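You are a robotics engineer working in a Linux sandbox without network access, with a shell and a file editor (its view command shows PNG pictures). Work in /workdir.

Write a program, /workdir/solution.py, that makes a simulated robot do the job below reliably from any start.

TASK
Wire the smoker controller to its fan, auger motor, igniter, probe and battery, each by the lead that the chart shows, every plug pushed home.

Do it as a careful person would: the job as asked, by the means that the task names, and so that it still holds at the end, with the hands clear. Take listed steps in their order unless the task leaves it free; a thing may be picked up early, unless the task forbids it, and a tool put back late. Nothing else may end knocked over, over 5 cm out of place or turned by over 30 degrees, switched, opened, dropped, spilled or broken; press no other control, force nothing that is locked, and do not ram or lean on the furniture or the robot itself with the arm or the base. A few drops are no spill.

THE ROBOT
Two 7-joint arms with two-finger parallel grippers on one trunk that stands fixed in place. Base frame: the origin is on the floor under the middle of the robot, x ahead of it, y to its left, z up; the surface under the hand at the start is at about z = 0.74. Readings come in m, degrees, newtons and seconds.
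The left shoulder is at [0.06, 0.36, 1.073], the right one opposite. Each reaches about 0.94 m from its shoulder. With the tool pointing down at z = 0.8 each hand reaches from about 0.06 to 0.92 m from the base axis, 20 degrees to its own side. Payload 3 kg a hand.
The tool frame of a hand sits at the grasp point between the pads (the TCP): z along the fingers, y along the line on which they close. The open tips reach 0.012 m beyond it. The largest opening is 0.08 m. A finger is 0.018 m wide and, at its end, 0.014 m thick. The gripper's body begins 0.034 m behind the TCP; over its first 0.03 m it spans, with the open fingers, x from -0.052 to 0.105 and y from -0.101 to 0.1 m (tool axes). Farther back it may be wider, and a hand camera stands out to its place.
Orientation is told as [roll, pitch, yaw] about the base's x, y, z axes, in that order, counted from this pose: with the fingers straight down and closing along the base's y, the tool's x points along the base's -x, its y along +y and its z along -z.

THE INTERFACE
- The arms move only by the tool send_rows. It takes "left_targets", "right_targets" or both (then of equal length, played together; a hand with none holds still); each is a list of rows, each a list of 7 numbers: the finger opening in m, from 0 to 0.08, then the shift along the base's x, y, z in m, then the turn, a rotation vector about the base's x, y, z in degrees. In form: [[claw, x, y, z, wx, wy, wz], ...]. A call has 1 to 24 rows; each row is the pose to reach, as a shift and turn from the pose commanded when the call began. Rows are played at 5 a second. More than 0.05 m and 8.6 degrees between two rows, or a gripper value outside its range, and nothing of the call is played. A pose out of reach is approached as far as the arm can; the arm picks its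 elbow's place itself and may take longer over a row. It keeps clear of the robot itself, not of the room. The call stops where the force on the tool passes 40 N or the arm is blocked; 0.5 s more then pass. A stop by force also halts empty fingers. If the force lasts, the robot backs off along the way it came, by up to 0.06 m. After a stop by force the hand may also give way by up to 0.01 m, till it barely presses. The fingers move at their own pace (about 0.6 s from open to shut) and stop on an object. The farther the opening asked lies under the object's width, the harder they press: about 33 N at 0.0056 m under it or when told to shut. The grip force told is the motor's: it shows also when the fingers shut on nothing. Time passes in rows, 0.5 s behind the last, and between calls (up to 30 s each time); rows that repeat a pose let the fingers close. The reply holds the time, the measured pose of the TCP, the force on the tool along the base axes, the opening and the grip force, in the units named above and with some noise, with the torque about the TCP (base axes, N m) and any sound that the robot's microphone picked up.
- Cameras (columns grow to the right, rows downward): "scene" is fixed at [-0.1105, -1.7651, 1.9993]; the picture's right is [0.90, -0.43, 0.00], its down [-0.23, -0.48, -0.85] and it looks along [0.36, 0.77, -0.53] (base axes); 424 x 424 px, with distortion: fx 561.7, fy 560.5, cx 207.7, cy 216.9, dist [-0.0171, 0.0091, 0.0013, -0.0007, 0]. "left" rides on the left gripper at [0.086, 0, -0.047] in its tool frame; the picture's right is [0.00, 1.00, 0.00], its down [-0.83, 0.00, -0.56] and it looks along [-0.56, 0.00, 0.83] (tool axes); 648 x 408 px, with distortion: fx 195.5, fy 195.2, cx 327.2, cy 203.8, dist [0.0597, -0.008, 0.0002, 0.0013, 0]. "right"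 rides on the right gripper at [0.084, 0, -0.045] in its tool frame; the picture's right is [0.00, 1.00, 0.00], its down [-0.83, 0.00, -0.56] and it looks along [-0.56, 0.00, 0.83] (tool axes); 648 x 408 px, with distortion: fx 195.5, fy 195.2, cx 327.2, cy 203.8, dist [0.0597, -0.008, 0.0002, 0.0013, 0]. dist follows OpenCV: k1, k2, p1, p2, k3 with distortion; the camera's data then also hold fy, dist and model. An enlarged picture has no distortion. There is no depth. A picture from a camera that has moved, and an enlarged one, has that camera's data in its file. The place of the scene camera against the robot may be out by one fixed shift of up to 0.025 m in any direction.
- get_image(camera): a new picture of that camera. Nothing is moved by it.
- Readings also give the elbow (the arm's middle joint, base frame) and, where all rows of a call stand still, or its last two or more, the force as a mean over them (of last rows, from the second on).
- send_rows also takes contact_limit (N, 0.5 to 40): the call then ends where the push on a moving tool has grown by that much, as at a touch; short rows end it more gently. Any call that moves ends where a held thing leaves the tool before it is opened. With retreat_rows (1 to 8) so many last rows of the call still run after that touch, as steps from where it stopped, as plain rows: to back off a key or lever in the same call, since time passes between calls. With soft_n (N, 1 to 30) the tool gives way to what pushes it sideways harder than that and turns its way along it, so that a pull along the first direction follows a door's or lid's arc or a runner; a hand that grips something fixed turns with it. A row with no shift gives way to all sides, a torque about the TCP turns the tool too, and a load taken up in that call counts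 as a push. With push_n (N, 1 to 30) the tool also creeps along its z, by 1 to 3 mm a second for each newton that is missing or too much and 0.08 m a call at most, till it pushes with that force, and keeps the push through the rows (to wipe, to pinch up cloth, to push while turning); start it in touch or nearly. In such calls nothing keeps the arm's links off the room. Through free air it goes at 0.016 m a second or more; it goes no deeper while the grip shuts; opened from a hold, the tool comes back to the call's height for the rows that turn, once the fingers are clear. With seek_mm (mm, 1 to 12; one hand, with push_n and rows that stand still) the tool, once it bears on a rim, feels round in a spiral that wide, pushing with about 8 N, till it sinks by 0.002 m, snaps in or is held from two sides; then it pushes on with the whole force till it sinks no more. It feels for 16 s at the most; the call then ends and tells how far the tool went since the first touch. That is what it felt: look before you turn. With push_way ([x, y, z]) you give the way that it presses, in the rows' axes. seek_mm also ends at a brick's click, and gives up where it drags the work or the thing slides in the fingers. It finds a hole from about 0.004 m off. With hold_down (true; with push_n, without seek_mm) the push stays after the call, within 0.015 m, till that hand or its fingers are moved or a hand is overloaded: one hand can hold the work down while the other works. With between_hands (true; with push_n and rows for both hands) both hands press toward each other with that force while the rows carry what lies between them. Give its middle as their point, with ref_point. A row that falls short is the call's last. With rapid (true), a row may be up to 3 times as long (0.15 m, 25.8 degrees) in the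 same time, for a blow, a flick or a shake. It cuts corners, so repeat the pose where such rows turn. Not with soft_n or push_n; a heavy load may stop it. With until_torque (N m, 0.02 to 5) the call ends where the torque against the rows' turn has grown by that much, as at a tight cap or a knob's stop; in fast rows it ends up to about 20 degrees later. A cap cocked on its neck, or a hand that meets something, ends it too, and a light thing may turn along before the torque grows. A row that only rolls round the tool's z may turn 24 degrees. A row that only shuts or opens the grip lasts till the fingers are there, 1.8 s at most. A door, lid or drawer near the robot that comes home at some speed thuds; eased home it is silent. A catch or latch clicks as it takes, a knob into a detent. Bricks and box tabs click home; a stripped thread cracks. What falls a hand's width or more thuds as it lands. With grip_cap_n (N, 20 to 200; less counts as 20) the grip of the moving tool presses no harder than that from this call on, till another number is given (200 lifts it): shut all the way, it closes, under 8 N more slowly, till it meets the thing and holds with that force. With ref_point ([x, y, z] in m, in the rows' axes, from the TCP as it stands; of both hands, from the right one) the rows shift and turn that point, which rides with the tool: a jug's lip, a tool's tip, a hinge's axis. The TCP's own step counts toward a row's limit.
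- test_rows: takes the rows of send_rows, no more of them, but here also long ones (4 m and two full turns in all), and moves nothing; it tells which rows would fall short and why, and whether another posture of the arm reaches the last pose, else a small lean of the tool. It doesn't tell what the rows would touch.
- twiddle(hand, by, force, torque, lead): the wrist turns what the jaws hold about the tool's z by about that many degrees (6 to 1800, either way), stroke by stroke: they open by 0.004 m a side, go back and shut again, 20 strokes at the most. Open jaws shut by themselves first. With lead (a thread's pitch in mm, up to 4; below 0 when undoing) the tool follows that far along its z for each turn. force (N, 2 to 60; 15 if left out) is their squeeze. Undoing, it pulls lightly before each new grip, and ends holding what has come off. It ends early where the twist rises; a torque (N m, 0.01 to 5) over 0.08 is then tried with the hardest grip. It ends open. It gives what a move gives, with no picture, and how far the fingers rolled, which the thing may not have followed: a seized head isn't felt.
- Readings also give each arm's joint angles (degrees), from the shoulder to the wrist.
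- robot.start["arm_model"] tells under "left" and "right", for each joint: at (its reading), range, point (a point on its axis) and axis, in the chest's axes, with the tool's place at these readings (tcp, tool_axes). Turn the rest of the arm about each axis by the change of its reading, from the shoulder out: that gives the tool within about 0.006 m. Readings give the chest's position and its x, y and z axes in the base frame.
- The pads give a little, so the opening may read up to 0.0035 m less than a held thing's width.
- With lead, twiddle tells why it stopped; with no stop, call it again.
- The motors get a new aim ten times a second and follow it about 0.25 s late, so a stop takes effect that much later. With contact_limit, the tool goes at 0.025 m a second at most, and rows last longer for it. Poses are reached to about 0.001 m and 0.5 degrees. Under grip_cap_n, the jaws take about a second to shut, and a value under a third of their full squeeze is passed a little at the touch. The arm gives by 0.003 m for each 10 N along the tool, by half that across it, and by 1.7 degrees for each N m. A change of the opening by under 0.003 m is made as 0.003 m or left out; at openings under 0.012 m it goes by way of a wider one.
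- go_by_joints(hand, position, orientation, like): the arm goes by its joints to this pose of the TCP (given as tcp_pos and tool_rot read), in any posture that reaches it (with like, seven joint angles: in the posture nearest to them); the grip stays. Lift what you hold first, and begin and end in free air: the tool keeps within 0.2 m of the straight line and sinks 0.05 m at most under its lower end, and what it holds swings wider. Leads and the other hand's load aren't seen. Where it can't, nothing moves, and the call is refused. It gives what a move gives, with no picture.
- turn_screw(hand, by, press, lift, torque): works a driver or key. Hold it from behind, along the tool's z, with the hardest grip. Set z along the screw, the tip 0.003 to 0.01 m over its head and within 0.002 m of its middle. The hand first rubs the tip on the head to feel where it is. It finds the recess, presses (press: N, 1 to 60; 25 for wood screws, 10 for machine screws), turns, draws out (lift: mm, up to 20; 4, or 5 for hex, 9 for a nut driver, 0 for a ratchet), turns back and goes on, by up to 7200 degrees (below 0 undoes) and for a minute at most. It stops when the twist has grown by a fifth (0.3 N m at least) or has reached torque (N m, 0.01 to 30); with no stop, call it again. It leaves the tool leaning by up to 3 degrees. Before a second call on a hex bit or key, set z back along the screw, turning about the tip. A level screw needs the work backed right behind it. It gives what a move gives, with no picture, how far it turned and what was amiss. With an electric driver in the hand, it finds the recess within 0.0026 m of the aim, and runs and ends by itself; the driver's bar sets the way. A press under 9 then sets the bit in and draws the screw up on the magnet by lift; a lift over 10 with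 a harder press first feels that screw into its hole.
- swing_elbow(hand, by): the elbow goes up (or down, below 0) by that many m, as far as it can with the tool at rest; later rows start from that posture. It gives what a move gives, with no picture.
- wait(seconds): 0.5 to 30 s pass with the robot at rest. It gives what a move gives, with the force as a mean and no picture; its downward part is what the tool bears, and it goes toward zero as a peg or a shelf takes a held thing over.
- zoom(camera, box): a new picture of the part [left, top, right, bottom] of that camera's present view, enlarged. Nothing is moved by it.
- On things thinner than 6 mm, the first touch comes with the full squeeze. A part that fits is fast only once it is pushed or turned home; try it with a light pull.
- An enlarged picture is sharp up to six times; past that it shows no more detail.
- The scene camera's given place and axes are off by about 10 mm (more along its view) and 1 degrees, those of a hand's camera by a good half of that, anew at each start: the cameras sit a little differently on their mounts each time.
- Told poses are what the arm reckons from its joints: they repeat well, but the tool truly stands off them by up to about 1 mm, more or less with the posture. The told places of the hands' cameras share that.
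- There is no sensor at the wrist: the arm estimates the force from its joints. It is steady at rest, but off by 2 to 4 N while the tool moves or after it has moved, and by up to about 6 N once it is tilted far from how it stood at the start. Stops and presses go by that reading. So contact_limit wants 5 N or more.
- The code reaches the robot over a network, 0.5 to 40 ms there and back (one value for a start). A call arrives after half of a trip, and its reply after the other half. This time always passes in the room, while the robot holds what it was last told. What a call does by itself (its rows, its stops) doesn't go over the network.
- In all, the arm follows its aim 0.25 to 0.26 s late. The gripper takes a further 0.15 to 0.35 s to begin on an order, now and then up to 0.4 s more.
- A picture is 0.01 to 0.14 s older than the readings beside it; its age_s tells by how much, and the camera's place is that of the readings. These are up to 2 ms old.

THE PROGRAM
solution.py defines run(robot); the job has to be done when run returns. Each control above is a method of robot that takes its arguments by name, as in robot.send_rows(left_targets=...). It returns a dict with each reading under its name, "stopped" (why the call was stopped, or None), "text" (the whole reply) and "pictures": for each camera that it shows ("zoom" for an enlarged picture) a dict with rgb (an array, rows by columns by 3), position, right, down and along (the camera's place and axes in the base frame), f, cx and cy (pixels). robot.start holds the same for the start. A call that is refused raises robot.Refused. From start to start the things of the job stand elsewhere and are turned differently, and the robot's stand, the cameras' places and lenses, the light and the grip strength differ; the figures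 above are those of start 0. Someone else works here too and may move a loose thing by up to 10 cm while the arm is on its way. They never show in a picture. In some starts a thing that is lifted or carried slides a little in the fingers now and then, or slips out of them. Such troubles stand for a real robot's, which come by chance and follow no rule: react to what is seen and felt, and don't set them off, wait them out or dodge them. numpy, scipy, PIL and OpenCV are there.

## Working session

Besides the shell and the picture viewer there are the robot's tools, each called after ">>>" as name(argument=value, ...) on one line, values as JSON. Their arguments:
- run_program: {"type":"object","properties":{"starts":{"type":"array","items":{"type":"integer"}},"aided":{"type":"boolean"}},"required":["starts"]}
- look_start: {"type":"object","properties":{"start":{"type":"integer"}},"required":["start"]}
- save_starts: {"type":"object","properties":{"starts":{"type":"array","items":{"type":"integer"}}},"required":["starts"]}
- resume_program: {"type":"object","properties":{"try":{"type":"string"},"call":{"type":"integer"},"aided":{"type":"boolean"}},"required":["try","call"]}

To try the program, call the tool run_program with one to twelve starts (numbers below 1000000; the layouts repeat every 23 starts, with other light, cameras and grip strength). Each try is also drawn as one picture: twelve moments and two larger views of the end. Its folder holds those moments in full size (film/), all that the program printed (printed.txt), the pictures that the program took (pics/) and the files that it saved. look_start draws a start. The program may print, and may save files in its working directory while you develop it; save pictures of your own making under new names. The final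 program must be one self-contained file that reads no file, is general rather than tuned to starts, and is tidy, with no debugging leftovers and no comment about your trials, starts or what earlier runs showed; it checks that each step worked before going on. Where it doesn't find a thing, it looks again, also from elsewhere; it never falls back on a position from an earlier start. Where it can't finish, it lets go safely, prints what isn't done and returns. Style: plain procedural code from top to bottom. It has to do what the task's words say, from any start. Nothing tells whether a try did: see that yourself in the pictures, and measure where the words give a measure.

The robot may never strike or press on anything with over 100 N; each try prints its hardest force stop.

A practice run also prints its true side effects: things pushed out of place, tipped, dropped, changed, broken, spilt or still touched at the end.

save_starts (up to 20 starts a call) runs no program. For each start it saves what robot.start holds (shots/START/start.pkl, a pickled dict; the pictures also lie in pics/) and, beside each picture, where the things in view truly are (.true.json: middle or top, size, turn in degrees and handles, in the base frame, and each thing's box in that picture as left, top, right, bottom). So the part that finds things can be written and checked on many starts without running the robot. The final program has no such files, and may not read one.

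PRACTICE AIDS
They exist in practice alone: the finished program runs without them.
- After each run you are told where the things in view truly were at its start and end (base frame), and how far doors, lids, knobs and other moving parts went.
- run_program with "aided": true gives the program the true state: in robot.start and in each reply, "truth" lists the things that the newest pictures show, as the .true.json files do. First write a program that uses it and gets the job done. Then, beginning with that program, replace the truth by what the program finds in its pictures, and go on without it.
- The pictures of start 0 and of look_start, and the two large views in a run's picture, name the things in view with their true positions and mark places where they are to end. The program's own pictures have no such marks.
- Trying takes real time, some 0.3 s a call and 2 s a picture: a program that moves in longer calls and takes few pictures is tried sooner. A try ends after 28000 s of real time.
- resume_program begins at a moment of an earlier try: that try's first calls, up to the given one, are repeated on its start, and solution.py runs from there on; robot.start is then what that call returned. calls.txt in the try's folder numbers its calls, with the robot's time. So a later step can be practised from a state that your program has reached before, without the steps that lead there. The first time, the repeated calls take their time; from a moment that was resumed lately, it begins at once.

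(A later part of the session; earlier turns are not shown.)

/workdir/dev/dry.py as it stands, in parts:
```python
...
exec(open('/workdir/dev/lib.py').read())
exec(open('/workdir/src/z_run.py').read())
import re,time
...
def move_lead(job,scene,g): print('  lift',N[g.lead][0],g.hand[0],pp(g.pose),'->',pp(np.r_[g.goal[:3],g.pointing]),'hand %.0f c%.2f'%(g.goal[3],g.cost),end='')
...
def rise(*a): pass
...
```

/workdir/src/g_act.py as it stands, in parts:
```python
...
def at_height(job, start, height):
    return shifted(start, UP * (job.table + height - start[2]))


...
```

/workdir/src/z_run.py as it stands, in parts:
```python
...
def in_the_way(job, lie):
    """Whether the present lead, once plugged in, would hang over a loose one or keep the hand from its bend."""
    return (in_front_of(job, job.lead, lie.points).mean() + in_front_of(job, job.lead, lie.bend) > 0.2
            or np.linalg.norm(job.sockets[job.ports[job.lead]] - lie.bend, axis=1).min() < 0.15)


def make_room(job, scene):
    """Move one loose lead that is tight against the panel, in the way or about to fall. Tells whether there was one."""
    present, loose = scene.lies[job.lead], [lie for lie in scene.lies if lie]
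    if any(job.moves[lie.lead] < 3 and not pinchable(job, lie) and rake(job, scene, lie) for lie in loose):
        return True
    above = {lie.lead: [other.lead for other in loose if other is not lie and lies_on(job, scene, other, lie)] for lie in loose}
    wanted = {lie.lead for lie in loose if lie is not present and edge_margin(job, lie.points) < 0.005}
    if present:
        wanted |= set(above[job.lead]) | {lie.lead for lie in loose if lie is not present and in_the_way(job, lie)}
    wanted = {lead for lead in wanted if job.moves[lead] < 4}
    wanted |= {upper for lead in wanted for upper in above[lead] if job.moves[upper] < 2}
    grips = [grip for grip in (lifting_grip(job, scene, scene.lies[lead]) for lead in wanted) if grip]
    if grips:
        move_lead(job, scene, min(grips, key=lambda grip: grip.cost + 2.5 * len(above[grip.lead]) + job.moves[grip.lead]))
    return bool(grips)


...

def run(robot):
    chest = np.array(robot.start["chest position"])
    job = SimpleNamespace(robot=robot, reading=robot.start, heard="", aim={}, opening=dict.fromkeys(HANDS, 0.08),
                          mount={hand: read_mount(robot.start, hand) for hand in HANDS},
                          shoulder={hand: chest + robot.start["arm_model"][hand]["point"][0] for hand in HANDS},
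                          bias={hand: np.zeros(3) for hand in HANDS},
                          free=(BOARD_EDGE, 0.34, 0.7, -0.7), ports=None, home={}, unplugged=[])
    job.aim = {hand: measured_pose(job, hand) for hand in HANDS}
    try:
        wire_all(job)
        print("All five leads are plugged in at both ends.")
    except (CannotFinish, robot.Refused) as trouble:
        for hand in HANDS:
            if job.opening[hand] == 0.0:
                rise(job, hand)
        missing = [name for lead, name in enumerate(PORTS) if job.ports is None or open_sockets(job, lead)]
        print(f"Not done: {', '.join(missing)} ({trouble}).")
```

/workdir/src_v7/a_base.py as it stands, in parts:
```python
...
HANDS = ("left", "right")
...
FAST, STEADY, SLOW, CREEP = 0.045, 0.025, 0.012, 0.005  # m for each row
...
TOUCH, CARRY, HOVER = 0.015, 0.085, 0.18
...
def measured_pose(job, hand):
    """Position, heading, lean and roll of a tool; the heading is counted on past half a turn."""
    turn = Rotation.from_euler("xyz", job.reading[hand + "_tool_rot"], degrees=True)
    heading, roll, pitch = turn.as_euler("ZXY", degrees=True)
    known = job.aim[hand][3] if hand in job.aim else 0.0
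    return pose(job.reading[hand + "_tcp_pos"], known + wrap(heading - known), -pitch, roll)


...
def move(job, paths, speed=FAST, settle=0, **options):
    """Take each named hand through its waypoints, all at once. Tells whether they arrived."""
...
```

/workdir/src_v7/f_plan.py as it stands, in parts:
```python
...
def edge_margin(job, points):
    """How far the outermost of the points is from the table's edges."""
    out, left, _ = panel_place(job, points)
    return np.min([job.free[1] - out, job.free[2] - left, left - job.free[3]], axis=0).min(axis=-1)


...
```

```bash
cd /workdir; cat src/g_act.py src/h_insert.py
```

```text
# ---------------------------------------------------------------- taking and putting down

def at_height(job, start, height):
    return shifted(start, UP * (job.table + height - start[2]))


def parked(job, hand):
    return pose([0.63, 0.58 * SIDE[hand], job.table + 0.27], 0, 0)


def hover_over(job, hand, target):
    """Bring a hand high over a pose, with the other one out of its way."""
    other, goal = HANDS[hand == "left"], at_height(job, target, HOVER)
    arrived = move(job, {hand: [goal], other: [parked(job, other)]}, settle=2) or move(job, {hand: [goal]}, settle=2)
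    job.aim[hand] = measured_pose(job, hand)
    return arrived


def rise(job, hand, opening=PLUG_OPENING + 0.002):
    """Let go and lift the hand clear of everything."""
    set_fingers(job, hand, max(job.opening[hand], opening))
    start = job.aim[hand]
    back = -job.inward * np.clip(0.06 - panel_place(job, start[:3])[0], 0, 0.04)
    top = at_height(job, shifted(start, back), max(HOVER, start[2] - job.table))
    move(job, {hand: [shifted(start, UP * 0.025 + 0.1 * back), top]}, STEADY)


def touch_down(job, hand, goal, depth):
    """Lower a hand to a pose at the table, ever more slowly. Tells whether nothing stopped it on the way."""
    steps = [job.aim[hand]]
    for height, speed in ((0.045, STEADY), (0.02, SLOW)):
        if steps[-1][2] > goal[2] + height:
            steps += steps_through(steps[-1], [shifted(goal, UP * height)], speed)
    if len(steps) > 1 and not move(job, {hand: steps[1:]}):
        return False
    steps = steps_through(job.aim[hand], [shifted(goal, UP * 0.004)], CREEP)
    steps += steps_through(steps[-1], [shifted(goal, -UP * depth)], 0.002)
    return move(job, {hand: steps}, contact_limit=15) or np.linalg.norm((job.aim[hand] - goal)[:3]) < 0.003


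def close_look(job, scene, hand, place):
    """Renew the map around a place from the hand above it. Gives the view, and that part of the map."""
    view = look(job, hand, corners(place, job.left * 0.066, job.inward * 0.066))
    points = table_grid(job)
    rows, columns = np.nonzero(np.abs(points - place)[..., :2].max(axis=2) < 0.06)
    part = np.s_[rows.min():rows.max() + 1, columns.min():columns.max() + 1]
    image, inside = resample(view, points[part])
    shares = lead_shares(job, image, ground_of(image, 60)) * inside
    scene.shares[(..., *part)] = np.where(inside, shares, scene.shares[(..., *part)])
    return view, shares, points[part]


def aim_at_plug(job, scene, grip):
    """See exactly how a plug lies and aim the grip at it. Tells whether it is still there to be taken."""
    view, shares, points = close_look(job, scene, grip.hand, grip.place)
    near = [plug for plug in find_plugs(job, view, shares, grip.lead, points)
            if plug.score > 0.55 and np.linalg.norm(plug.middle - grip.place) < 0.014]
    grips = near and [better for better in plug_grips(job, scene, max(near, key=lambda plug: plug.score), grip.socket, 0.002)
                      if better.hand == grip.hand and abs(better.pose[3] - grip.pose[3]) < 35]
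    if grips:
        best = min(grips, key=lambda better: better.cost)
        grip.pose, job.opening[grip.hand] = best.pose, best.opening
    return bool(grips)


def raised(points, eye, by):
    """Where points truly are that an eye sees on the table, if they stand higher by so much."""
    return points + (eye - points) * by / (eye[2] - points[..., 2:])


def cable_height(scene, grip, view, seen):
    """How high a cable stands, and where, if a close view is to agree with the map. None if it never does."""
    known = scene.lies[grip.lead].points
    known = known[np.linalg.norm(known - grip.place, axis=1) < 0.012]
    eye = min(scene.eyes, key=lambda eye: np.linalg.norm(eye - grip.place))
    heights = np.arange(0.0, 0.05, 0.003)
    misfits = np.array([cKDTree(raised(seen, view.origin, height)).query(raised(known, eye, height))[0].mean()
                        for height in heights])
    best = np.argmin(misfits + 0.1 * heights)
    return (heights[best], raised(grip.place, eye, heights[best])) if misfits[best] < 0.005 else (None, None)


def aim_at_cable(job, scene, grip):
    """See exactly where a cable can be pinched and aim the grip there. Tells whether it is still there to be taken."""
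    view, shares, points = close_look(job, scene, grip.hand, grip.place)
    seen = cable_points(shares[grip.lead], points)
    height, middle = cable_height(scene, grip, view, seen) if len(seen) else (None, None)
    if height is None:
        return False
    gaps = np.linalg.norm(raised(seen, view.origin, height) - middle, axis=1)
    near = gaps < gaps.min() + (0.02 if height < 0.008 else 0.007)
    places = seen[near]
    turns = wrap(2 * (cable_headings(seen, places) - grip.tangent)) / 2
    which, poses, openings, costs = pinches(job, scene, grip.lead, places, grip.tangent + turns)
    others = covered(job, other_leads(scene.shares, grip.lead), poses, 0.0, 0.016)
    poses = shifted(poses, (raised(places, view.origin, height) - places - UP * min(height, 0.006))[which])
    costs += 15 * gaps[near][which] + 0.004 * np.abs(turns[which])
    costs[~in_reach(job, grip.hand, poses) | (clearance(job, poses, job.home) < 0.005)
          | (np.abs(wrap(poses[:, 3] - grip.pose[3])) > 35)] = np.inf
    best = np.argmin(costs)
    grip.pose = within_turn(job, grip.hand, poses[best])
    grip.widths = (0.00145 if job.moves[grip.lead] < 3 else 0.0008, 0.0085 if others[best] < 0.04 else 0.0044)
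    grip.goal[3] += turns[which[best]]
    job.opening[grip.hand] = openings[best]
    return np.isfinite(costs[best])


def holding(job, grip):
    return grip.widths[0] < job.reading[grip.hand + "_width"] < grip.widths[1]


def take(job, scene, grip, aim):
    """Carry out a grip and lift it a little. Tells whether the hand holds; if not, it is clear again."""
    hand, planned = grip.hand, grip.pose.copy()
    job.opening[hand] = grip.opening
    if not hover_over(job, hand, grip.pose):
        job.misses[hand] += 1
    elif aim(job, scene, grip) and touch_down(job, hand, grip.pose, 0.0012):
        set_fingers(job, hand, 0.0)
        if holding(job, grip) and move(job, {hand: [at_height(job, grip.pose, 0.05)]}, STEADY) and holding(job, grip):
            return True
    job.tried.append(planned)
    rise(job, hand)
    return False


def carry(job, grip, waypoints, speed=STEADY, **options):
    """Take what is held through the waypoints, within reach and off the panel. Tells whether it still holds.

    The way is smoothed over one second, the time in which a hanging lead swings to and fro, so that it hardly swings.
    """
    steps = [job.aim[grip.hand]] * 2 + steps_through(job.aim[grip.hand], [*waypoints, *[waypoints[-1]] * 2], speed)
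    steps = ndimage.uniform_filter1d(np.array(steps), 5, axis=0, mode="nearest")
    arm = arm_line(job, grip.hand, steps)
    steps = shifted(steps, -unit(arm) * np.maximum(np.linalg.norm(arm, axis=1, keepdims=True) - REACH, 0))
    short = np.maximum(0.02 - clearance(job, steps, job.home), 0) * (steps[:, 2] < job.table + HOVER)
    return move(job, {grip.hand: list(shifted(steps, -np.outer(short, job.inward)))}, **options) and holding(job, grip)


def put_down(job, grip, goal):
    """Lay what is still held at a pose on the table, let go and rise."""
    height = max(job.aim[grip.hand][2] - job.table, CARRY)
    if holding(job, grip) and carry(job, grip, [at_height(job, job.aim[grip.hand], height), at_height(job, goal, height)]):
        touch_down(job, grip.hand, goal, -0.003)
    rise(job, grip.hand)


def shake_off(job, hand):
    """Roll the open hand both ways, well inside the table's edges, so that a cable caught on a finger falls off."""
    place = on_panel(job, 0.13, np.clip(panel_place(job, job.aim[hand][:3])[1], -0.35, 0.35), 0.16 - SOCKET_HEIGHT)
    job.opening[hand] = 0.08
    for roll in (0, 50, -50, 0):
        move(job, {hand: [pose(place, job.ahead, 10, roll)]}, STEADY, settle=3)


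def left_behind(job, scene, grip):
    """Whether a lead is seen where it was laid. One that still hangs on a finger looks thicker, or is not there."""
    _, shares, points = close_look(job, scene, grip.hand, grip.goal[:3])
    near = np.linalg.norm(cable_points(shares[grip.lead], points) - grip.goal[:3], axis=1) < 0.022
    return near.sum() > 8 and (ndimage.distance_transform_edt(shares[grip.lead] > 0.5) > 3.3).sum() < 100


def move_lead(job, scene, grip):
    """Lift a loose lead until it hangs free, lay it down with its legs trailing, and see that it has left the hand.

    The hand keeps its lean throughout: the cable is stiff enough to swing its plugs aside if the pinch tilts.
    """
    job.moves[grip.lead] += 1
    if not take(job, scene, grip, aim_at_cable):
        return
    grip.widths = (0.0002, 0.01)
    legs, top = grip.hang * direction(grip.pointing), grip.hang + 0.045
    descent = [at_height(job, shifted(grip.goal, legs * along), TOUCH + grip.hang * up)
               for along, up in ((0.8, 0.94), (0.5, 0.68), (0.22, 0.36), (0.03, 0.08))]
    if not carry(job, grip, [at_height(job, grip.pose, top)], contact_limit=12):
        job.tried.append(grip.pose)
        put_down(job, grip, grip.pose)
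    elif carry(job, grip, [at_height(job, shifted(grip.goal, legs * 1.15), top)], FAST) and carry(job, grip, descent):
        move(job, {grip.hand: [shifted(grip.goal, UP * 0.004)]}, CREEP)
        job.tried.append(pose(grip.goal[:3], grip.pointing))
        rise(job, grip.hand, 0.032)
        if left_behind(job, scene, grip):
            return
    else:
        put_down(job, grip, grip.goal)
    shake_off(job, grip.hand)


def rake(job, scene, lie):
    """Draw a lead away from the panel with the shut fingertips. Tells whether there was room for that."""
    poses = grip_poses(job, lie.points, np.full(len(lie.points), job.ahead), -0.014)
    out = panel_place(job, poses[:, :3])[0]
    costs = (8 * covered(job, scene.shares.max(axis=0), poses, 0.0, 0.017) + 10 * lie.off_bend + tried_before(job, poses)
             + 10 * covered(job, other_leads(scene.shares, lie.lead), shifted(poses, -0.05 * job.inward), 0.0, 0.02, 0.05))
    costs[(clearance(job, poses, job.home) < 0.005) | (out > RAKED - 0.03)
          | (edge_margin(job, lie.points) - (RAKED - out) < 0.06)] = np.inf
    best = np.argmin(costs)
    if np.isinf(costs[best]):
        return False
    start, hand = poses[best], HANDS[int(poses[best, 1] < 0)]
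    end = shifted(start, UP * 0.001 - job.inward * (RAKED - out[best]))
    job.moves[lie.lead] += 1
    job.tried.append(start)
    job.opening[hand] = 0.0
    if hover_over(job, hand, start) and touch_down(job, hand, start, -0.001):
        move(job, {hand: [end, shifted(end, job.inward * 0.012 + UP * 0.008)]}, SLOW, contact_limit=12)
    rise(job, hand)
    return True


# ---------------------------------------------------------------- plugging in

def sight_socket(job, grip):
    """With the held plug just under its socket, see the ring. Gives the pose that brings the plug home, or None."""
    hand, socket = grip.hand, job.sockets[grip.socket]
    if not move(job, {hand: [shifted(socket_pose(job, grip.socket, 0.026), -UP * 0.02)]}, STEADY, settle=2):
        return None
    job.aim[hand] = measured_pose(job, hand)
    view = look(job, hand, corners(job.aim[hand][:3], job.left * 0.025, UP * 0.026))
    rings = on_plane(view, find_rings(view, socket, job.left, 0.016, 0.016, 0.00025), socket, job.inward)
    return shifted(socket_pose(job, grip.socket, 0.0), rings[0] - socket if len(rings) == 1 else 0 * socket)


def press(job, hand, force, steps, **options):
    """Push the held plug at the panel while the hand goes through the poses. Tells whether it snapped home."""
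    before = len(job.heard)
    play(job, {hand: steps}, push_n=force, push_way=job.inward.tolist(), **options)
    job.aim[hand] = measured_pose(job, hand)
    return "snap" in job.heard[before:]


def rocked(job, start, pivot, by):
    """A pose that leans more by so many degrees, turned about the pivot."""
    arm = Rotation.from_rotvec(-by * job.left, degrees=True).apply(start[:3] - pivot)
    return pose(pivot + arm, start[3], start[4] + by, start[5])


def push_in(job, grip, home, feel):
    """Push a plug straight in, or feel for the hole first; rock one that sticks in it. Tells whether it snapped home."""
    hand = grip.hand
    for out in (0.026, 0.014):
        move(job, {hand: [shifted(home, -job.inward * out)]}, SLOW, settle=1)
        job.aim[hand] = measured_pose(job, hand)
    if not holding(job, grip) or np.linalg.norm((job.aim[hand] - home)[:3] + job.inward * out) > 0.004:
        return False
    if press(job, hand, PUSH, [job.aim[hand]] * 2, seek_mm=4) if feel else press(job, hand, 15, [job.aim[hand]] * 12):
        return True
    if (home - job.aim[hand])[:3] @ job.inward > PIN_SHORT + 0.002 * feel:
        return False
    return (any(press(job, hand, force, [job.aim[hand]] * 8) for force in (PUSH, HARD_PUSH))
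            or any(press(job, hand, PUSH, [rocked(job, job.aim[hand], job.sockets[grip.socket], by * part)
                                           for part in np.clip(np.arange(-1, 10) / 7, 0, 1)], soft_n=6)
                   for by in (10, -16) if holding(job, grip)))


def plug_in(job, scene, grip):
    """Bring the held plug to its socket and push it home; if that fails, lay it down again."""
    hand = grip.hand
    start, goal = at_height(job, job.aim[hand], CARRY), at_height(job, socket_pose(job, grip.socket, 0.045), CARRY)
    turned = start + (goal - start) * min(0.12 / np.linalg.norm((goal - start)[:3]), 1.0)
    turned[3] = goal[3]
    sighted = sight_socket(job, grip) if carry(job, grip, [start, turned, goal]) else None
    for feel in (False, True, True) if sighted is not None else ():
        home = shifted(sighted, job.bias[hand] + job.inward * 0.0025 + UP * 0.0005)
        snapped = push_in(job, grip, home, feel)
        if snapped:
            press(job, hand, np.clip(2 - force_on(job, hand) @ job.inward, PUSH, HARD_PUSH), [job.aim[hand]] * 6)
        if -force_on(job, hand) @ job.inward > 8:
            press(job, hand, 4, [job.aim[hand]] * 6)
        if snapped:
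            job.bias[hand] += np.clip((job.aim[hand] - home)[:3] + UP * 0.0005, -0.002, 0.002) / 2
            grip.home = pose(job.aim[hand][:3], job.ahead)
            job.home[grip.socket], job.misses = grip, dict.fromkeys(HANDS, 0)
            rise(job, hand)
            return
        move(job, {hand: [shifted(job.aim[hand], -job.inward * (0.026 - (home - job.aim[hand])[:3] @ job.inward))]}, CREEP)
    job.misses[hand] += 1
    job.tried.append(grip.pose)
    put_down(job, grip, resting_pose(job, scene, grip))


def unplug(job, scene, socket):
    """Pull a plug out again and lay it near where it was taken, so that its lead can be laid out anew."""
    grip = job.home[socket]
    hand, above = grip.hand, shifted(grip.home, UP * 0.025 - job.inward * 0.003)
    job.opening[hand] = PLUG_OPENING
    if (hover_over(job, hand, shifted(grip.home, -job.inward * 0.04)) and move(job, {hand: [above]}, STEADY)
            and move(job, {hand: [grip.home]}, CREEP, settle=1)):
        set_fingers(job, hand, 0.0)
        if holding(job, grip) and move(job, {hand: [shifted(grip.home, -job.inward * 0.026)]}, CREEP) and holding(job, grip):
            del job.home[socket]
            job.unplugged.append(socket)
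            job.tried, job.moves[grip.lead], job.misses = [grip.pose] * 2, 0, dict.fromkeys(HANDS, 0)
            put_down(job, grip, resting_pose(job, scene, grip))
            return
    rise(job, hand)


def check_sockets(job):
    """Look at the panel, and count every socket whose hole can be seen as open again."""
    job.heard = ""
    move(job, {hand: [pose(on_panel(job, 0.12, 0.22 * side, 0.13), job.ahead, 25)] for hand, side in SIDE.items()}, settle=1)
    for hand, side in SIDE.items():
        for aside, reach in ((0.0, 0.12), (0.3 * side, 0.18)):
            middle = on_panel(job, 0, aside, 0)
            view = look(job, hand, corners(middle, job.left * reach, UP * 0.045))
            for ring in on_plane(view, find_rings(view, middle, job.left, reach + 0.04, 0.04), job.middle, job.inward):
                gaps = np.linalg.norm(job.sockets - ring, axis=1)
                if gaps.min() < 0.006:
                    job.home.pop(np.argmin(gaps), None)
```

```bash
cd /workdir; cat src/b_panel.py src/c_chart.py
```

```text
# ---------------------------------------------------------------- the sockets

def find_rings(view, middle, left, reach, height, step=0.0005, least=0.8):
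    """Pixels of the socket rings on the upright plane through middle that runs along left."""
    corner = middle + left * reach + UP * height
    plane = grid(corner, -left * step, -UP * step, int(2 * reach / step), int(2 * height / step))
    image, inside = resample(view, plane)
    grey = image.astype(np.float32).mean(axis=2)
    half = int(np.ceil(RING_RADIUS / step))
    radius = np.hypot(*np.mgrid[-half:half + 1, -half:half + 1]) * step
    window = (radius < RING_RADIUS - 0.0015).astype(np.float32)
    window /= window.sum()
    pattern = np.clip((radius - HOLE_RADIUS) / 0.0016 + 0.5, 0, 1)
    pattern -= (pattern * window).sum()
    pattern = (pattern * window / np.sqrt((pattern ** 2 * window).sum())).astype(np.float32)
    mean = cv2.filter2D(grey, -1, window)
    spread = np.sqrt(np.maximum(cv2.filter2D(grey * grey, -1, window) - mean * mean, 0) + (0.04 * mean + 1) ** 2)
    score = cv2.filter2D(grey, -1, pattern) / spread
    score[~ndimage.minimum_filter(inside, 2 * half + 1, mode="constant")] = 0
    found = []
    for row, column in np.argwhere((score > least) & (score == ndimage.maximum_filter(score, 2 * half))):
        right, down = ((a - c) / (2 * (a - 2 * b + c)) for a, b, c in
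                       (score[row, column - 1:column + 2], score[row - 1:row + 2, column]))
        found.append(plane[row, column] - (left * right + UP * down) * step)
    return project(view, np.array(found).reshape(-1, 3))


def row_of_five(view, pixels, height):
    """The five evenly spaced rings of the controller, from left to right, or None."""
    points = on_plane(view, pixels, UP * height, UP)
    best, best_error = None, 0.004
    for i, j in combinations(np.argsort(-points[:, 1]), 2):
        span = points[j] - points[i]
        if abs(np.linalg.norm(span) / (4 * SOCKET_PITCH) - 1) < 0.12 and abs(span[0]) < 0.5 * abs(span[1]):
            gaps = np.linalg.norm(points[i] + np.outer(np.linspace(0, 1, 5), span) - points[:, None], axis=2)
            if gaps.min(axis=0).max() < best_error:
                best, best_error = pixels[gaps.argmin(axis=0)], gaps.min(axis=0).max()
    return best


def set_panel(job, sockets):
    """The panel's frame from its sockets, of which the controller's are the first five."""
    left = np.linalg.svd(sockets[:, :2] - sockets[:, :2].mean(axis=0))[2][0]
    job.left = np.r_[left * np.sign(left[1]), 0.0]
    job.inward = np.cross(job.left, UP)
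    job.ahead = heading_of(job.inward)
    job.middle = sockets[:5].mean(axis=0)
    job.table = job.middle[2] - SOCKET_HEIGHT
    job.sockets = sockets


def on_panel(job, out, left, up):
    """The point that lies so far in front of, to the left of and above the controller's middle socket."""
    return job.middle + np.stack(np.broadcast_arrays(out, left, up), axis=-1) @ [-job.inward, job.left, UP]


def panel_place(job, points):
    """How far points lie in front of, to the left of and above the controller's middle socket."""
    shift = points - job.middle
    return -shift @ job.inward, shift @ job.left, shift[..., 2]


def find_controller(job):
    """Look along the table, from several places if need be, for the controller's row of sockets."""
    height = TABLE_GUESS + SOCKET_HEIGHT
    across = np.array([0.0, 1.0, 0.0])
    for x, y, z in ((0.62, 0.0, 1.02), (0.58, 0.12, 0.96), (0.58, -0.12, 0.96), (0.50, 0.0, 1.0)):
        move(job, {hand: [pose([x, y + 0.22 * SIDE[hand], z], 0, 35)] for hand in HANDS}, settle=1)
        for offset in (0.04, 0.2, -0.12):
            for hand in HANDS:
                middle = np.array([x + 0.18, y + offset * SIDE[hand], height])
                view = look(job, hand, corners(middle, across * 0.21, UP * 0.08))
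                row = row_of_five(view, find_rings(view, middle, across, 0.3, 0.1, 0.0008, 0.7), height)
                if row is not None:
                    set_panel(job, on_plane(view, row, UP * height, UP))
                    return
    raise CannotFinish("the controller was not found")


def adjust(job, sightings, sockets, caution):
    """Fit the sockets' places and both cameras' mounts to sightings (view, socket numbers, pixels)."""
    def misses(values):
        points, errors = values[12:].reshape(-1, 3), dict(zip(HANDS, values[:12].reshape(2, 6)))
        parts = [values[:12] * caution, (points - sockets).ravel() * 0.002,
                 (points[:, 2] - points[:5, 2].mean()) * 0.1]
        for view, numbers, pixels in sightings:
            place_camera(view, errors[view.hand])
            scale = np.linalg.norm(points[numbers] - view.origin, axis=1, keepdims=True) / view.focal
            parts.append(((project(view, points[numbers]) - pixels) * scale).ravel())
        return np.concatenate(parts) * 1000

    guess = np.r_[job.mount["left"].error, job.mount["right"].error, sockets.ravel()]
    values = least_squares(misses, guess, loss="soft_l1", f_scale=0.3, x_scale=0.01).x
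    for hand, error in zip(HANDS, values[:12].reshape(2, 6)):
        job.mount[hand].error = error
    set_panel(job, values[12:].reshape(-1, 3))
    return np.percentile(np.abs(misses(values)[12 + 4 * len(sockets):]), 90) / 1000


def device_sockets(job, rings, gate):
    """Places in the controller's row, besides its own sockets, where several views show a ring."""
    points = np.vstack([on_plane(view, pixels, job.middle, job.inward) for view, pixels in rings])
    points = points[(np.abs(points[:, 2] - job.middle[2]) < gate)
                    & (np.abs((points - job.middle) @ job.left) > 2.8 * SOCKET_PITCH)]
    points = points[np.argsort(-points @ job.left)]
    groups = np.split(points, np.flatnonzero(-np.diff(points @ job.left) > 0.025) + 1)
    return np.array([np.median(group, axis=0) for group in groups if len(group) >= 3]).reshape(-1, 3)


def fit_panel(job, rings):
    """Match the rings seen to sockets and fit, ever more strictly. Tells whether all ten agree well."""
    rows = [(view, row_of_five(view, pixels, job.middle[2])) for view, pixels in rings]
    rows = [(view, np.arange(5), row) for view, row in rows if row is not None]
    if len({view.hand for view, _, _ in rows}) < 2:
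        return False
    miss = adjust(job, rows, job.sockets[:5], 0.06)
    for gate in (0.019, 0.014, 0.006):
        for view, _ in rings:
            place_camera(view, job.mount[view.hand].error)
        sockets = np.vstack([job.sockets[:5], device_sockets(job, rings, gate)])
        sightings = []
        for view, pixels in rings:
            gaps = np.linalg.norm(on_plane(view, pixels, job.middle, job.inward)[:, None] - sockets, axis=2)
            near, numbers = np.nonzero(gaps < gate)
            sightings.append((view, numbers, pixels[near]))
        miss = adjust(job, sightings, sockets, 0.02)
    return len(job.sockets) == 10 and miss < 0.001


def calibrate(job):
    """See the sockets from differently turned hands; that gives their places and the cameras' mounts."""
    stations = [(0.14, 0.22, 0.13, 25, 30, 0), (0.10, 0.21, 0.16, 35, 0, 0), (0.10, 0.21, 0.13, 0, 15, 24),
                (0.09, 0.23, 0.08, -20, 30, 0), (0.13, 0.22, 0.12, 20, 28, -24)]
    rings = []
    for extra in (0.0, 0.03, -0.02):
        for out, aside, up, turn, lean, roll in stations:
            move(job, {hand: [pose(on_panel(job, out + abs(extra), (aside + extra) * side, up),
                                   job.ahead - turn * side, lean, roll * side)]
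                       for hand, side in SIDE.items()}, settle=1)
            for hand, side in SIDE.items():
                for aside, reach in ((0.0, 0.12), (0.3 * side, 0.18)):
                    middle = on_panel(job, 0, aside, 0)
                    view = look(job, hand, corners(middle, job.left * reach, UP * 0.045))
                    rings.append((view, find_rings(view, middle, job.left, reach + 0.04, 0.04)))
        if fit_panel(job, rings):
            return [view for view, _ in rings]
    raise CannotFinish("the ten sockets were not found")


# ---------------------------------------------------------------- labels and chart

def word_scores(image, heights):
    """How well each port's name, light on dark or dark on light, fits somewhere in a picture."""
    grey = cv2.GaussianBlur(image.astype(np.float32).mean(axis=2), (0, 0), 1.2)
    scores = np.zeros(len(PORTS))
    for number, word in enumerate(PORTS):
        canvas = cv2.putText(np.zeros((80, 400), np.uint8), word, (10, 62), cv2.FONT_HERSHEY_SIMPLEX, 2, 255, 7)
        x, y, width, height = cv2.boundingRect(canvas)
        for size, stretch in product(heights, np.arange(0.9, 1.32, 0.04)):
            shape = cv2.resize(canvas[y:y + height, x:x + width].astype(np.float32),
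                               (int(size * stretch * width / height), size), interpolation=cv2.INTER_AREA)
            shape = cv2.GaussianBlur(np.pad(shape, ((2, 2), (4, 4))), (0, 0), 1.2)
            if shape.shape[1] < grey.shape[1]:
                fit = np.abs(cv2.matchTemplate(grey, shape, cv2.TM_CCOEFF_NORMED)).max()
                scores[number] = max(scores[number], fit)
    return scores


def match_words(scores):
    """For each port, the picture that shows its name; None if a name is not clearly there."""
    ports, pictures = linear_sum_assignment(-np.transpose(scores))
    return pictures if np.asarray(scores)[pictures, ports].min() > 0.7 else None


def read_labels(job, views):
    """For each port, the numbers of the controller's socket and of the device's socket with its name."""
    scores = []
    for socket in job.sockets:
        plane = grid(socket + job.left * 0.032 + UP * 0.025, -job.left * 0.0005, -UP * 0.0005, 128, 34)
        showing = sorted((view for view in views if resample(view, plane)[1].all()),
                         key=lambda view: np.linalg.norm(socket - view.origin) / view.focal
                         / (unit(socket - view.origin) @ job.inward) ** 2)
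        scores.append(np.max([word_scores(resample(view, plane)[0], range(13, 24, 2)) for view in showing[:3]], axis=0))
    controller, devices = match_words(scores[:5]), match_words(scores[5:])
    if controller is None or devices is None:
        raise CannotFinish("the labels of the sockets could not be read")
    return [[int(a), int(b) + 5] for a, b in zip(controller, devices)]


def chroma(ratio):
    """The tint of a colour that is given as a ratio to its ground, as a complex number."""
    return ratio @ np.exp(2j * np.pi / 3 * np.arange(3)) / np.maximum(ratio.sum(axis=-1), 0.3)


def find_bars(image):
    """The left and right ends of the chart's coloured bars in an upright picture, from top to bottom."""
    smooth = cv2.GaussianBlur(image, (0, 0), 1.0)
    tint = np.abs(chroma((smooth + 6.0) / (cv2.medianBlur(smooth, 41) + 6.0)))
    labels, _ = ndimage.label(cv2.morphologyEx(np.uint8(tint > 0.13), cv2.MORPH_OPEN, np.ones((2, 7), np.uint8)))
    bars = []
    for number, (rows, columns) in enumerate(ndimage.find_objects(labels), 1):
        y, x = np.nonzero(labels[rows, columns] == number)
        if 60 < x.max() < 300 and 0.015 < len(x) / x.max() ** 2 < 0.12:
            ends = np.array([0, x.max()])
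            bars.append(np.c_[ends + columns.start, np.polyval(np.polyfit(x, y, 1), ends) + rows.start])
    stacks = [[bar for bar in bars if (np.abs(bar - other) < (other[1, 0] - other[0, 0]) * np.array([0.35, 0.9])).all()]
              for other in bars]
    return np.array(sorted(max(stacks, key=len, default=[]), key=lambda bar: bar[0, 1]))


def chart_colours(image):
    """For each port, the colour of the bar beside its name, as a ratio to the paper; or None."""
    bars = find_bars(image)
    if len(bars) < 3:
        return None
    gaps = np.diff(bars[:, :, 1].mean(axis=1))
    rows = np.r_[0, np.cumsum(np.round(gaps / max(gaps.min(), 5)))]
    flat = np.array([[(120 + 160 * end, 34 * (row + 2.5)) for end in (0, 1)] for row in rows])
    mapping = cv2.findHomography(bars.reshape(-1, 2), flat.reshape(-1, 2))[0]
    if mapping is None:
        return None
    strips = cv2.warpPerspective(image, mapping, (280, 34 * 9), borderMode=cv2.BORDER_REPLICATE).reshape(9, 34, 280, 3)
    found = match_words([word_scores(strip[:, :124], range(13, 20, 2)) for strip in strips])
    if found is None or np.ptp(found) != len(PORTS) - 1:
        return None
    paper = np.median(strips[found, :8, 124:136], axis=(0, 1, 2))
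    return [(np.median(strips[row, 16:19, 130:270], axis=(0, 1)) + 1) / (paper + 1) for row in found]


def read_chart(job):
    """Look behind the panel, from several places if need be, and read the colour of each port's lead."""
    for out, aside, up in ((0.17, 0.2, 0.28), (0.12, 0.16, 0.33), (0.2, 0.3, 0.25)):
        move(job, {hand: [pose(on_panel(job, out, aside * side, up), job.ahead, 35)] for hand, side in SIDE.items()},
             settle=1)
        for offset, hand in product((0.06, 0.26, -0.14, 0.46, -0.34), HANDS):
            middle = on_panel(job, -0.28, offset, 0.1)
            view = look(job, hand, corners(middle, job.left * 0.3, UP * 0.17))
            plane = grid(middle + job.left * 0.3 + UP * 0.17, -job.left * 0.001, -UP * 0.001, 600, 340)
            colours = chart_colours(resample(view, plane)[0])
            if colours is not None:
                return colours
    raise CannotFinish("the chart could not be read")
```

```bash
cd /workdir; cat src/d_table.py; cat dev/mk.sh; cat dev/brief.py
```

```text
# ---------------------------------------------------------------- the leads on the table

def ground_of(image, window):
    """A picture without the things in it that are much narrower than the window."""
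    small = cv2.resize(image, None, fx=1 / 3, fy=1 / 3, interpolation=cv2.INTER_AREA)
    return cv2.resize(cv2.medianBlur(small, window // 6 * 2 + 1), image.shape[1::-1])


def lead_shares(job, image, ground):
    """For each lead, how much of each pixel it covers, judged against the colour of the ground."""
    ratio = (cv2.GaussianBlur(image, (0, 0), 0.7) + 4.0) / (ground + 4.0)
    tint = chroma(ratio)
    cast = ground.reshape(-1, 3).mean(axis=0)
    tints = chroma(np.array(job.colours) / (cast / cast.mean()))
    coloured = np.abs(chroma(np.array(job.colours))) > 0.1
    turns = np.abs(np.angle(tint / tints[:, None, None])) + np.where(coloured, 0, 9)[:, None, None]
    shares = np.abs(tint) / np.abs(tints)[:, None, None] * (turns == turns.min(axis=0)) * (turns < 0.6)
    contrast = np.clip((250 / (ground + 4.0)).mean(axis=-1) - 1, 0.12, 0.45)
    shares[~coloured] = (ratio.mean(axis=-1) - 1.02 - 4 * np.maximum(np.abs(tint) - 0.08, 0)) / contrast
    return np.clip(shares * 1.6 - 0.3, 0, 1).astype(np.float32)


def other_leads(shares, lead):
    return np.delete(shares, lead, axis=0).max(axis=0)


def open_sockets(job, lead):
    return [socket for socket in job.ports[lead] if socket not in job.home]


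def table_grid(job):
    """Points a millimetre apart, just above the free part of the table."""
    near, far, left, right = job.free
    return grid(on_panel(job, near, left, 0.004 - SOCKET_HEIGHT), -job.left * 0.001, -job.inward * 0.001,
                int((left - right) * 1000), int((far - near) * 1000))


def map_value(job, image, points):
    """What a map of the table holds at the points; zero beyond it."""
    out, left, _ = panel_place(job, points)
    return ndimage.map_coordinates(image, [1000 * (out - job.free[0]), 1000 * (job.free[2] - left)], order=1)


def measure_table(job, views):
    """Narrow the free part of the table to where its colour goes on."""
    points = table_grid(job)[::4, ::4]
    alike = np.zeros(points.shape[:2], bool)
    for view in views:
        image, inside = resample(view, points)
        image = cv2.medianBlur(image, 5) + 4.0
        colour = np.median(image[:40][inside[:40]], axis=0)
        alike |= inside & (np.abs(chroma(image / colour)) < 0.055)
    depth = np.argmax(np.cumsum(alike.mean(axis=1) - 0.5))
    sums = np.cumsum(alike[:depth].mean(axis=0) - 0.5)
    near, _, left, _ = job.free
    job.free = (near, near + 0.004 * (depth - 1), left - 0.004 * (np.argmin(sums) + 4), left - 0.004 * (np.argmax(sums) - 4))


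def plug_pattern():
    """Places on and around a plug, along and across it from its middle, and what each counts for."""
    along, across = np.mgrid[-0.032:0.0221:0.002, -0.012:0.0121:0.002].reshape(2, -1)
    half, aside = PLUG_LENGTH / 2, np.abs(across)
    body = (np.abs(along) < half - 0.001) & (aside < PLUG_RADIUS - 0.001)
    tail = (along < -half) & (aside < 0.001)
    front = (along > half + 0.004) & (aside < 0.005)
    around = (aside > PLUG_RADIUS + 0.003) | ((along < -half - 0.004) & (aside > 0.005))
    weights = sum(weight * part / part.sum() for weight, part in ((0.75, body), (0.25, tail), (-0.35, front), (-1.0, around)))
    return (along + 1j * across)[weights != 0], weights[weights != 0]


def find_plugs(job, view, shares, lead, points):
    """A lead's plugs in a map made from one view; other leads may hide parts of them."""
    share, others = shares[lead], other_leads(shares, lead)
    pattern, weights = plug_pattern()
    turns = np.exp(1j * np.radians(np.arange(-180, 180, 6)))
    shifts = np.mgrid[-6:7:1.5, -6:7:1.5].reshape(2, -1).T @ [1, 1j]
    places = shifts[:, None, None] + 1000 * pattern * turns[:, None]
    blob = cv2.GaussianBlur(share + 0.5 * others * (cv2.blur(share, (13, 13)) > 0.35), (0, 0), 5)
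    peaks = np.argwhere((blob > 0.5) & (blob == ndimage.maximum_filter(blob, 13)))
    plugs = []
    for row, column in sorted(peaks, key=lambda peak: -blob[tuple(peak)])[:8]:
        own, hidden = (ndimage.map_coordinates(image, [row - places.real, column - places.imag], order=1)
                       for image in (share, others))
        scores = own @ weights + 0.6 * hidden @ np.maximum(weights, 0)
        best = turns[np.argmax(scores.max(axis=0))]
        likely = np.exp((scores - scores.max()) / 0.03) * ((turns / best).real > 0.8)
        shift, turn = likely.sum(axis=1) @ shifts / likely.sum() / 1000, likely.sum(axis=0) @ turns
        middle = points[row, column] + shift.real * job.inward + shift.imag * job.left
        middle = on_plane(view, project(view, middle), UP * (job.table + PLUG_RADIUS), UP)
        plugs.append(SimpleNamespace(lead=lead, middle=middle, heading=job.ahead + np.angle(turn, deg=True),
                                     score=scores.max()))
    return plugs


def cable_points(share, points):
    """Every second point of a map where a lead's share shows its cable."""
    return points[::2, ::2][cv2.blur(share, (3, 3))[::2, ::2] > 0.38]


def cable_headings(points, places):
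    """The direction, one way or the other, in which a cable of these points runs at the places."""
    flat = points[:, 0] + 1j * points[:, 1]
    return np.array([np.angle(((flat[near] - flat[near].mean()) ** 2).sum(), deg=True) / 2
                     for near in cKDTree(points).query_ball_point(places, 0.012)])


def lead_graph(job, scene, lead):
    """Points on a lead, and the lengths between neighbours; a gap that no other lead fills counts as longer."""
    points = cable_points(scene.shares[lead], table_grid(job))
    if len(points) < 30:
        return points[:0], None
    first, second = cKDTree(points).query_pairs(0.02, output_type="ndarray").T
    steps = points[second] - points[first]
    filled = np.min([map_value(job, scene.shares.max(axis=0), points[first] + part * steps) for part in (0.25, 0.5, 0.75)], axis=0)
    lengths = np.linalg.norm(steps, axis=1)
    lengths = lengths * (1 + 10 * lengths) * np.where(filled > 0.25, 1, 4)
    graph = sparse.csr_matrix((lengths, (first, second)), shape=(len(points),) * 2)
    pieces = connected_components(graph, directed=False)[1]
    kept = np.bincount(pieces)[pieces] >= 30
    return points[kept], graph[kept][:, kept]


def trace_lead(job, scene, lead):
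    """How a loose lead lies: its points, how far along it each is from a plug, and its bend."""
    points, graph = lead_graph(job, scene, lead)
    if len(points) == 0:
        return None
    thickest = points[np.argmax(map_value(job, cv2.GaussianBlur(scene.shares[lead], (0, 0), 6), points))]
    ends = [plug.middle for plug in scene.plugs[lead]] or [thickest]
    gaps, nearest = cKDTree(points).query(ends)
    from_plug = (dijkstra(graph, directed=False, indices=nearest) + gaps[:, None]).min(axis=0)
    points, from_plug = points[np.isfinite(from_plug)], from_plug[np.isfinite(from_plug)]
    off_bend = np.abs(from_plug - (np.clip(from_plug.max(), LEG, 1.1 * LEG) if len(ends) == 2 else LEG))
    return SimpleNamespace(lead=lead, points=points, from_plug=from_plug, off_bend=off_bend,
                           bend=points[np.argmin(off_bend)], middle=points.mean(axis=0))


def lies_on(job, scene, upper, lower):
    """Whether one lead hides a part of another."""
    first, second = cKDTree(lower.points).query_pairs(0.012, output_type="ndarray").T
    between = (lower.points[first] + lower.points[second]) / 2
    on_top = map_value(job, scene.shares[upper.lead] - scene.shares[lower.lead], between) > 0.5
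    return (on_top & (cKDTree(upper.points).query(between)[0] < 0.002)).sum() > 4


def map_table(job, views):
    """For each lead, a map of where it is on the table, its loose plugs and, if both are loose, how it lies."""
    points = table_grid(job)
    nearest = np.full(points.shape[:2], np.inf)
    scene = SimpleNamespace(shares=np.zeros((len(PORTS), *nearest.shape), np.float32), plugs=[[] for _ in PORTS],
                            eyes=[view.origin for view in views])
    found = []
    for view in views:
        image, inside = resample(view, points)
        columns = np.flatnonzero(inside.any(axis=0))
        part = np.s_[..., columns[0]:columns[-1] + 1]
        image, inside, seen_points = image[:, part[1]], inside[part], points[:, part[1]]
        shares = lead_shares(job, image, ground_of(image, 60)) * inside
        distance = np.where(inside, np.linalg.norm(seen_points - view.origin, axis=2), np.inf)
        scene.shares[part] = np.where(distance < nearest[part], shares, scene.shares[part])
        nearest[part] = np.minimum(nearest[part], distance)
        found += [plug for lead in range(len(PORTS)) if open_sockets(job, lead)
                  for plug in find_plugs(job, view, shares, lead, seen_points)]
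    for plug in sorted(found, key=lambda plug: -plug.score):
        plugs = scene.plugs[plug.lead]
        if (plug.score > 0.6 and len(plugs) < len(open_sockets(job, plug.lead))
                and all(np.linalg.norm(plug.middle - other.middle) > 0.019 for other in plugs)):
            plugs.append(plug)
    scene.lies = [trace_lead(job, scene, lead) if len(open_sockets(job, lead)) == 2 else None for lead in range(len(PORTS))]
    return scene


def look_at_table(job, again=0):
    """Four pictures that cover the table, from both hands above it; each time again from another place."""
    out, left = ((0.09, 0.0), (0.12, 0.05), (0.07, -0.05))[again % 3]
    goals = {hand: pose(on_panel(job, out, left + 0.24 * side, 0.19), job.ahead, -20) for hand, side in SIDE.items()}
    for _ in range(3):
        arrived = move(job, {hand: [goal] for hand, goal in goals.items()}, settle=1)
        for hand, goal in goals.items():
            if np.abs(job.reading[hand + "_joint angles"])[[2, 4]].max() > 50:
                unwind(job, hand, goal)
        if arrived:
            break
    return [look(job, hand, corners(on_panel(job, 0.16, aside * side, -SOCKET_HEIGHT), job.left * 0.19, job.inward * 0.16))
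            for hand, side in SIDE.items() for aside in (0.13, 0.44)]


#!/bin/bash
# usage: mk.sh [experiment file]  -> solution.py with dev logging
cd /workdir
if [ -n "$1" ]; then cat src/[a-y]_*.py dev/log.py $1 > solution.py; else cat src/[a-z]_*.py dev/log.py dev/trace.py > solution.py; fi
python3 -m py_compile solution.py && echo built
# compact trace: brief.py RUN [first survey] [last]
import sys,re
L=open('/workdir/runs/%s/trace.txt'%sys.argv[1]).read().splitlines()
a=int(sys.argv[2]) if len(sys.argv)>2 else 0; b=int(sys.argv[3]) if len(sys.argv)>3 else 999
n=-1; out=''
for l in L:
    if l.startswith('SURVEY'):
        n+=1
        if a<=n<=b: out+='\n%d %s %s:'%(n,l.split()[1],l.split()[5][0])
        continue
    if not a<=n<=b: continue
    w=l.split()
    if w[0]=='direct': out+=' d'+w[1]
    elif w[0]=='take': out+=' | %s %s %s %s c%s'%(w[1][:4],w[2][0],w[3][0].upper(),('body' if w[4]=='body' else w[5]),w[w.index('cost')+1])
    elif w[0]=='shut': out+=(' %s %s'%(w[1],w[2]) if abs(float(w[2][2:]))>1.5 or not(0.002<float(w[1][2:])<0.0032 or 0.011<float(w[1][2:])<0.0126) else '')
    elif w[0]=='plug_in': out+=' ->%s %s'%(w[2],w[4])
    elif w[0]=='push': out+=' %s(%s%s)%s%s'%(w[1],w[2],' %s %s'%(w[3],w[4]) if max(abs(float(w[3])),abs(float(w[4])))>1.5 else '',' %ss'%w[8] if int(w[8])>6 else '','!' if 'snap' in l else '') if w[1]!='p4' else ''
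    elif w[0]=='!!':
        m=re.search(r'at (\d+) N',l); out+=' !!%s %s'%(w[1],m.group(1)+'N' if m else ' '.join(w[3:])[:90])
    elif w[0] in('place','ring','free'): pass
    elif w[0]=='UNWIND': out+=' U'+w[1]
    else: out+=' '+' '.join(w)[:70]
print(out)
```

```bash
cd /workdir; python3 - <<'E'
p='src/z_run.py'
s=open(p).read()
s=s.replace("""    wanted = {lie.lead for lie in loose if lie is not present and edge_margin(job, lie.points) < 0.005}
    if present:
        wanted |= set(above[job.lead]) | {lie.lead for lie in loose if lie is not present and in_the_way(job, lie)}
    wanted = {lead for lead in wanted if job.moves[lead] < 4}
""","""    falling = {lie.lead for lie in loose if lie is not present and edge_margin(job, lie.points) < 0.005}
    hindering = {lie.lead for lie in loose if present and lie is not present and in_the_way(job, lie)}
    wanted = {lead for lead in falling | hindering | set(above.get(job.lead, ())) if job.moves[lead] < 4}
""")
s=s.replace("""        move_lead(job, scene, min(grips, key=lambda grip: grip.cost + 2.5 * len(above[grip.lead]) + job.moves[grip.lead]))
""","""        costs = [grip.cost + 2.5 * len(above[grip.lead]) + job.moves[grip.lead] - 2.5 * (grip.lead in falling)
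                 for grip in grips]
        move_lead(job, scene, grips[np.argmin(costs)])
""")
s=s.replace("""def run(robot):
""","""def let_go(job):
    \"\"\"Lower whatever a hand still holds on to the table, open the hand and lift it clear.\"\"\"
    for hand in HANDS:
        if job.opening[hand] == 0.0:
            job.aim[hand] = measured_pose(job, hand)
            move(job, {hand: [at_height(job, job.aim[hand], TOUCH + 0.005)]}, CREEP, contact_limit=12)
            rise(job, hand)


def run(robot):
""")
s=s.replace("""        for hand in HANDS:
            if job.opening[hand] == 0.0:
                rise(job, hand)
        missing""","""        let_go(job)
        missing""")
open(p,'w').write(s)
E
dev/mk.sh; python3 dev/dry.py 032-161 "[0,1,2]" 2>&1 | tail -20; ls runs | tail -15
```

```text
built
Traceback (most recent call last):
  File "/workdir/dev/dry.py", line 12, in <module>
    run=sys.argv[1]; job,V=load(run)
                           ~~~~^^^^^
  File "<string>", line 13, in load
FileNotFoundError: [Errno 2] No such file or directory: '/workdir/runs/032-161/log.pkl'
031_start176
031_start177
031_start183
032_start161
032_start162
032_start171
032_start176
032_start177
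032_start182
032_start183
032_start188
032_start189
032_start191
032_start192
032_start195
```

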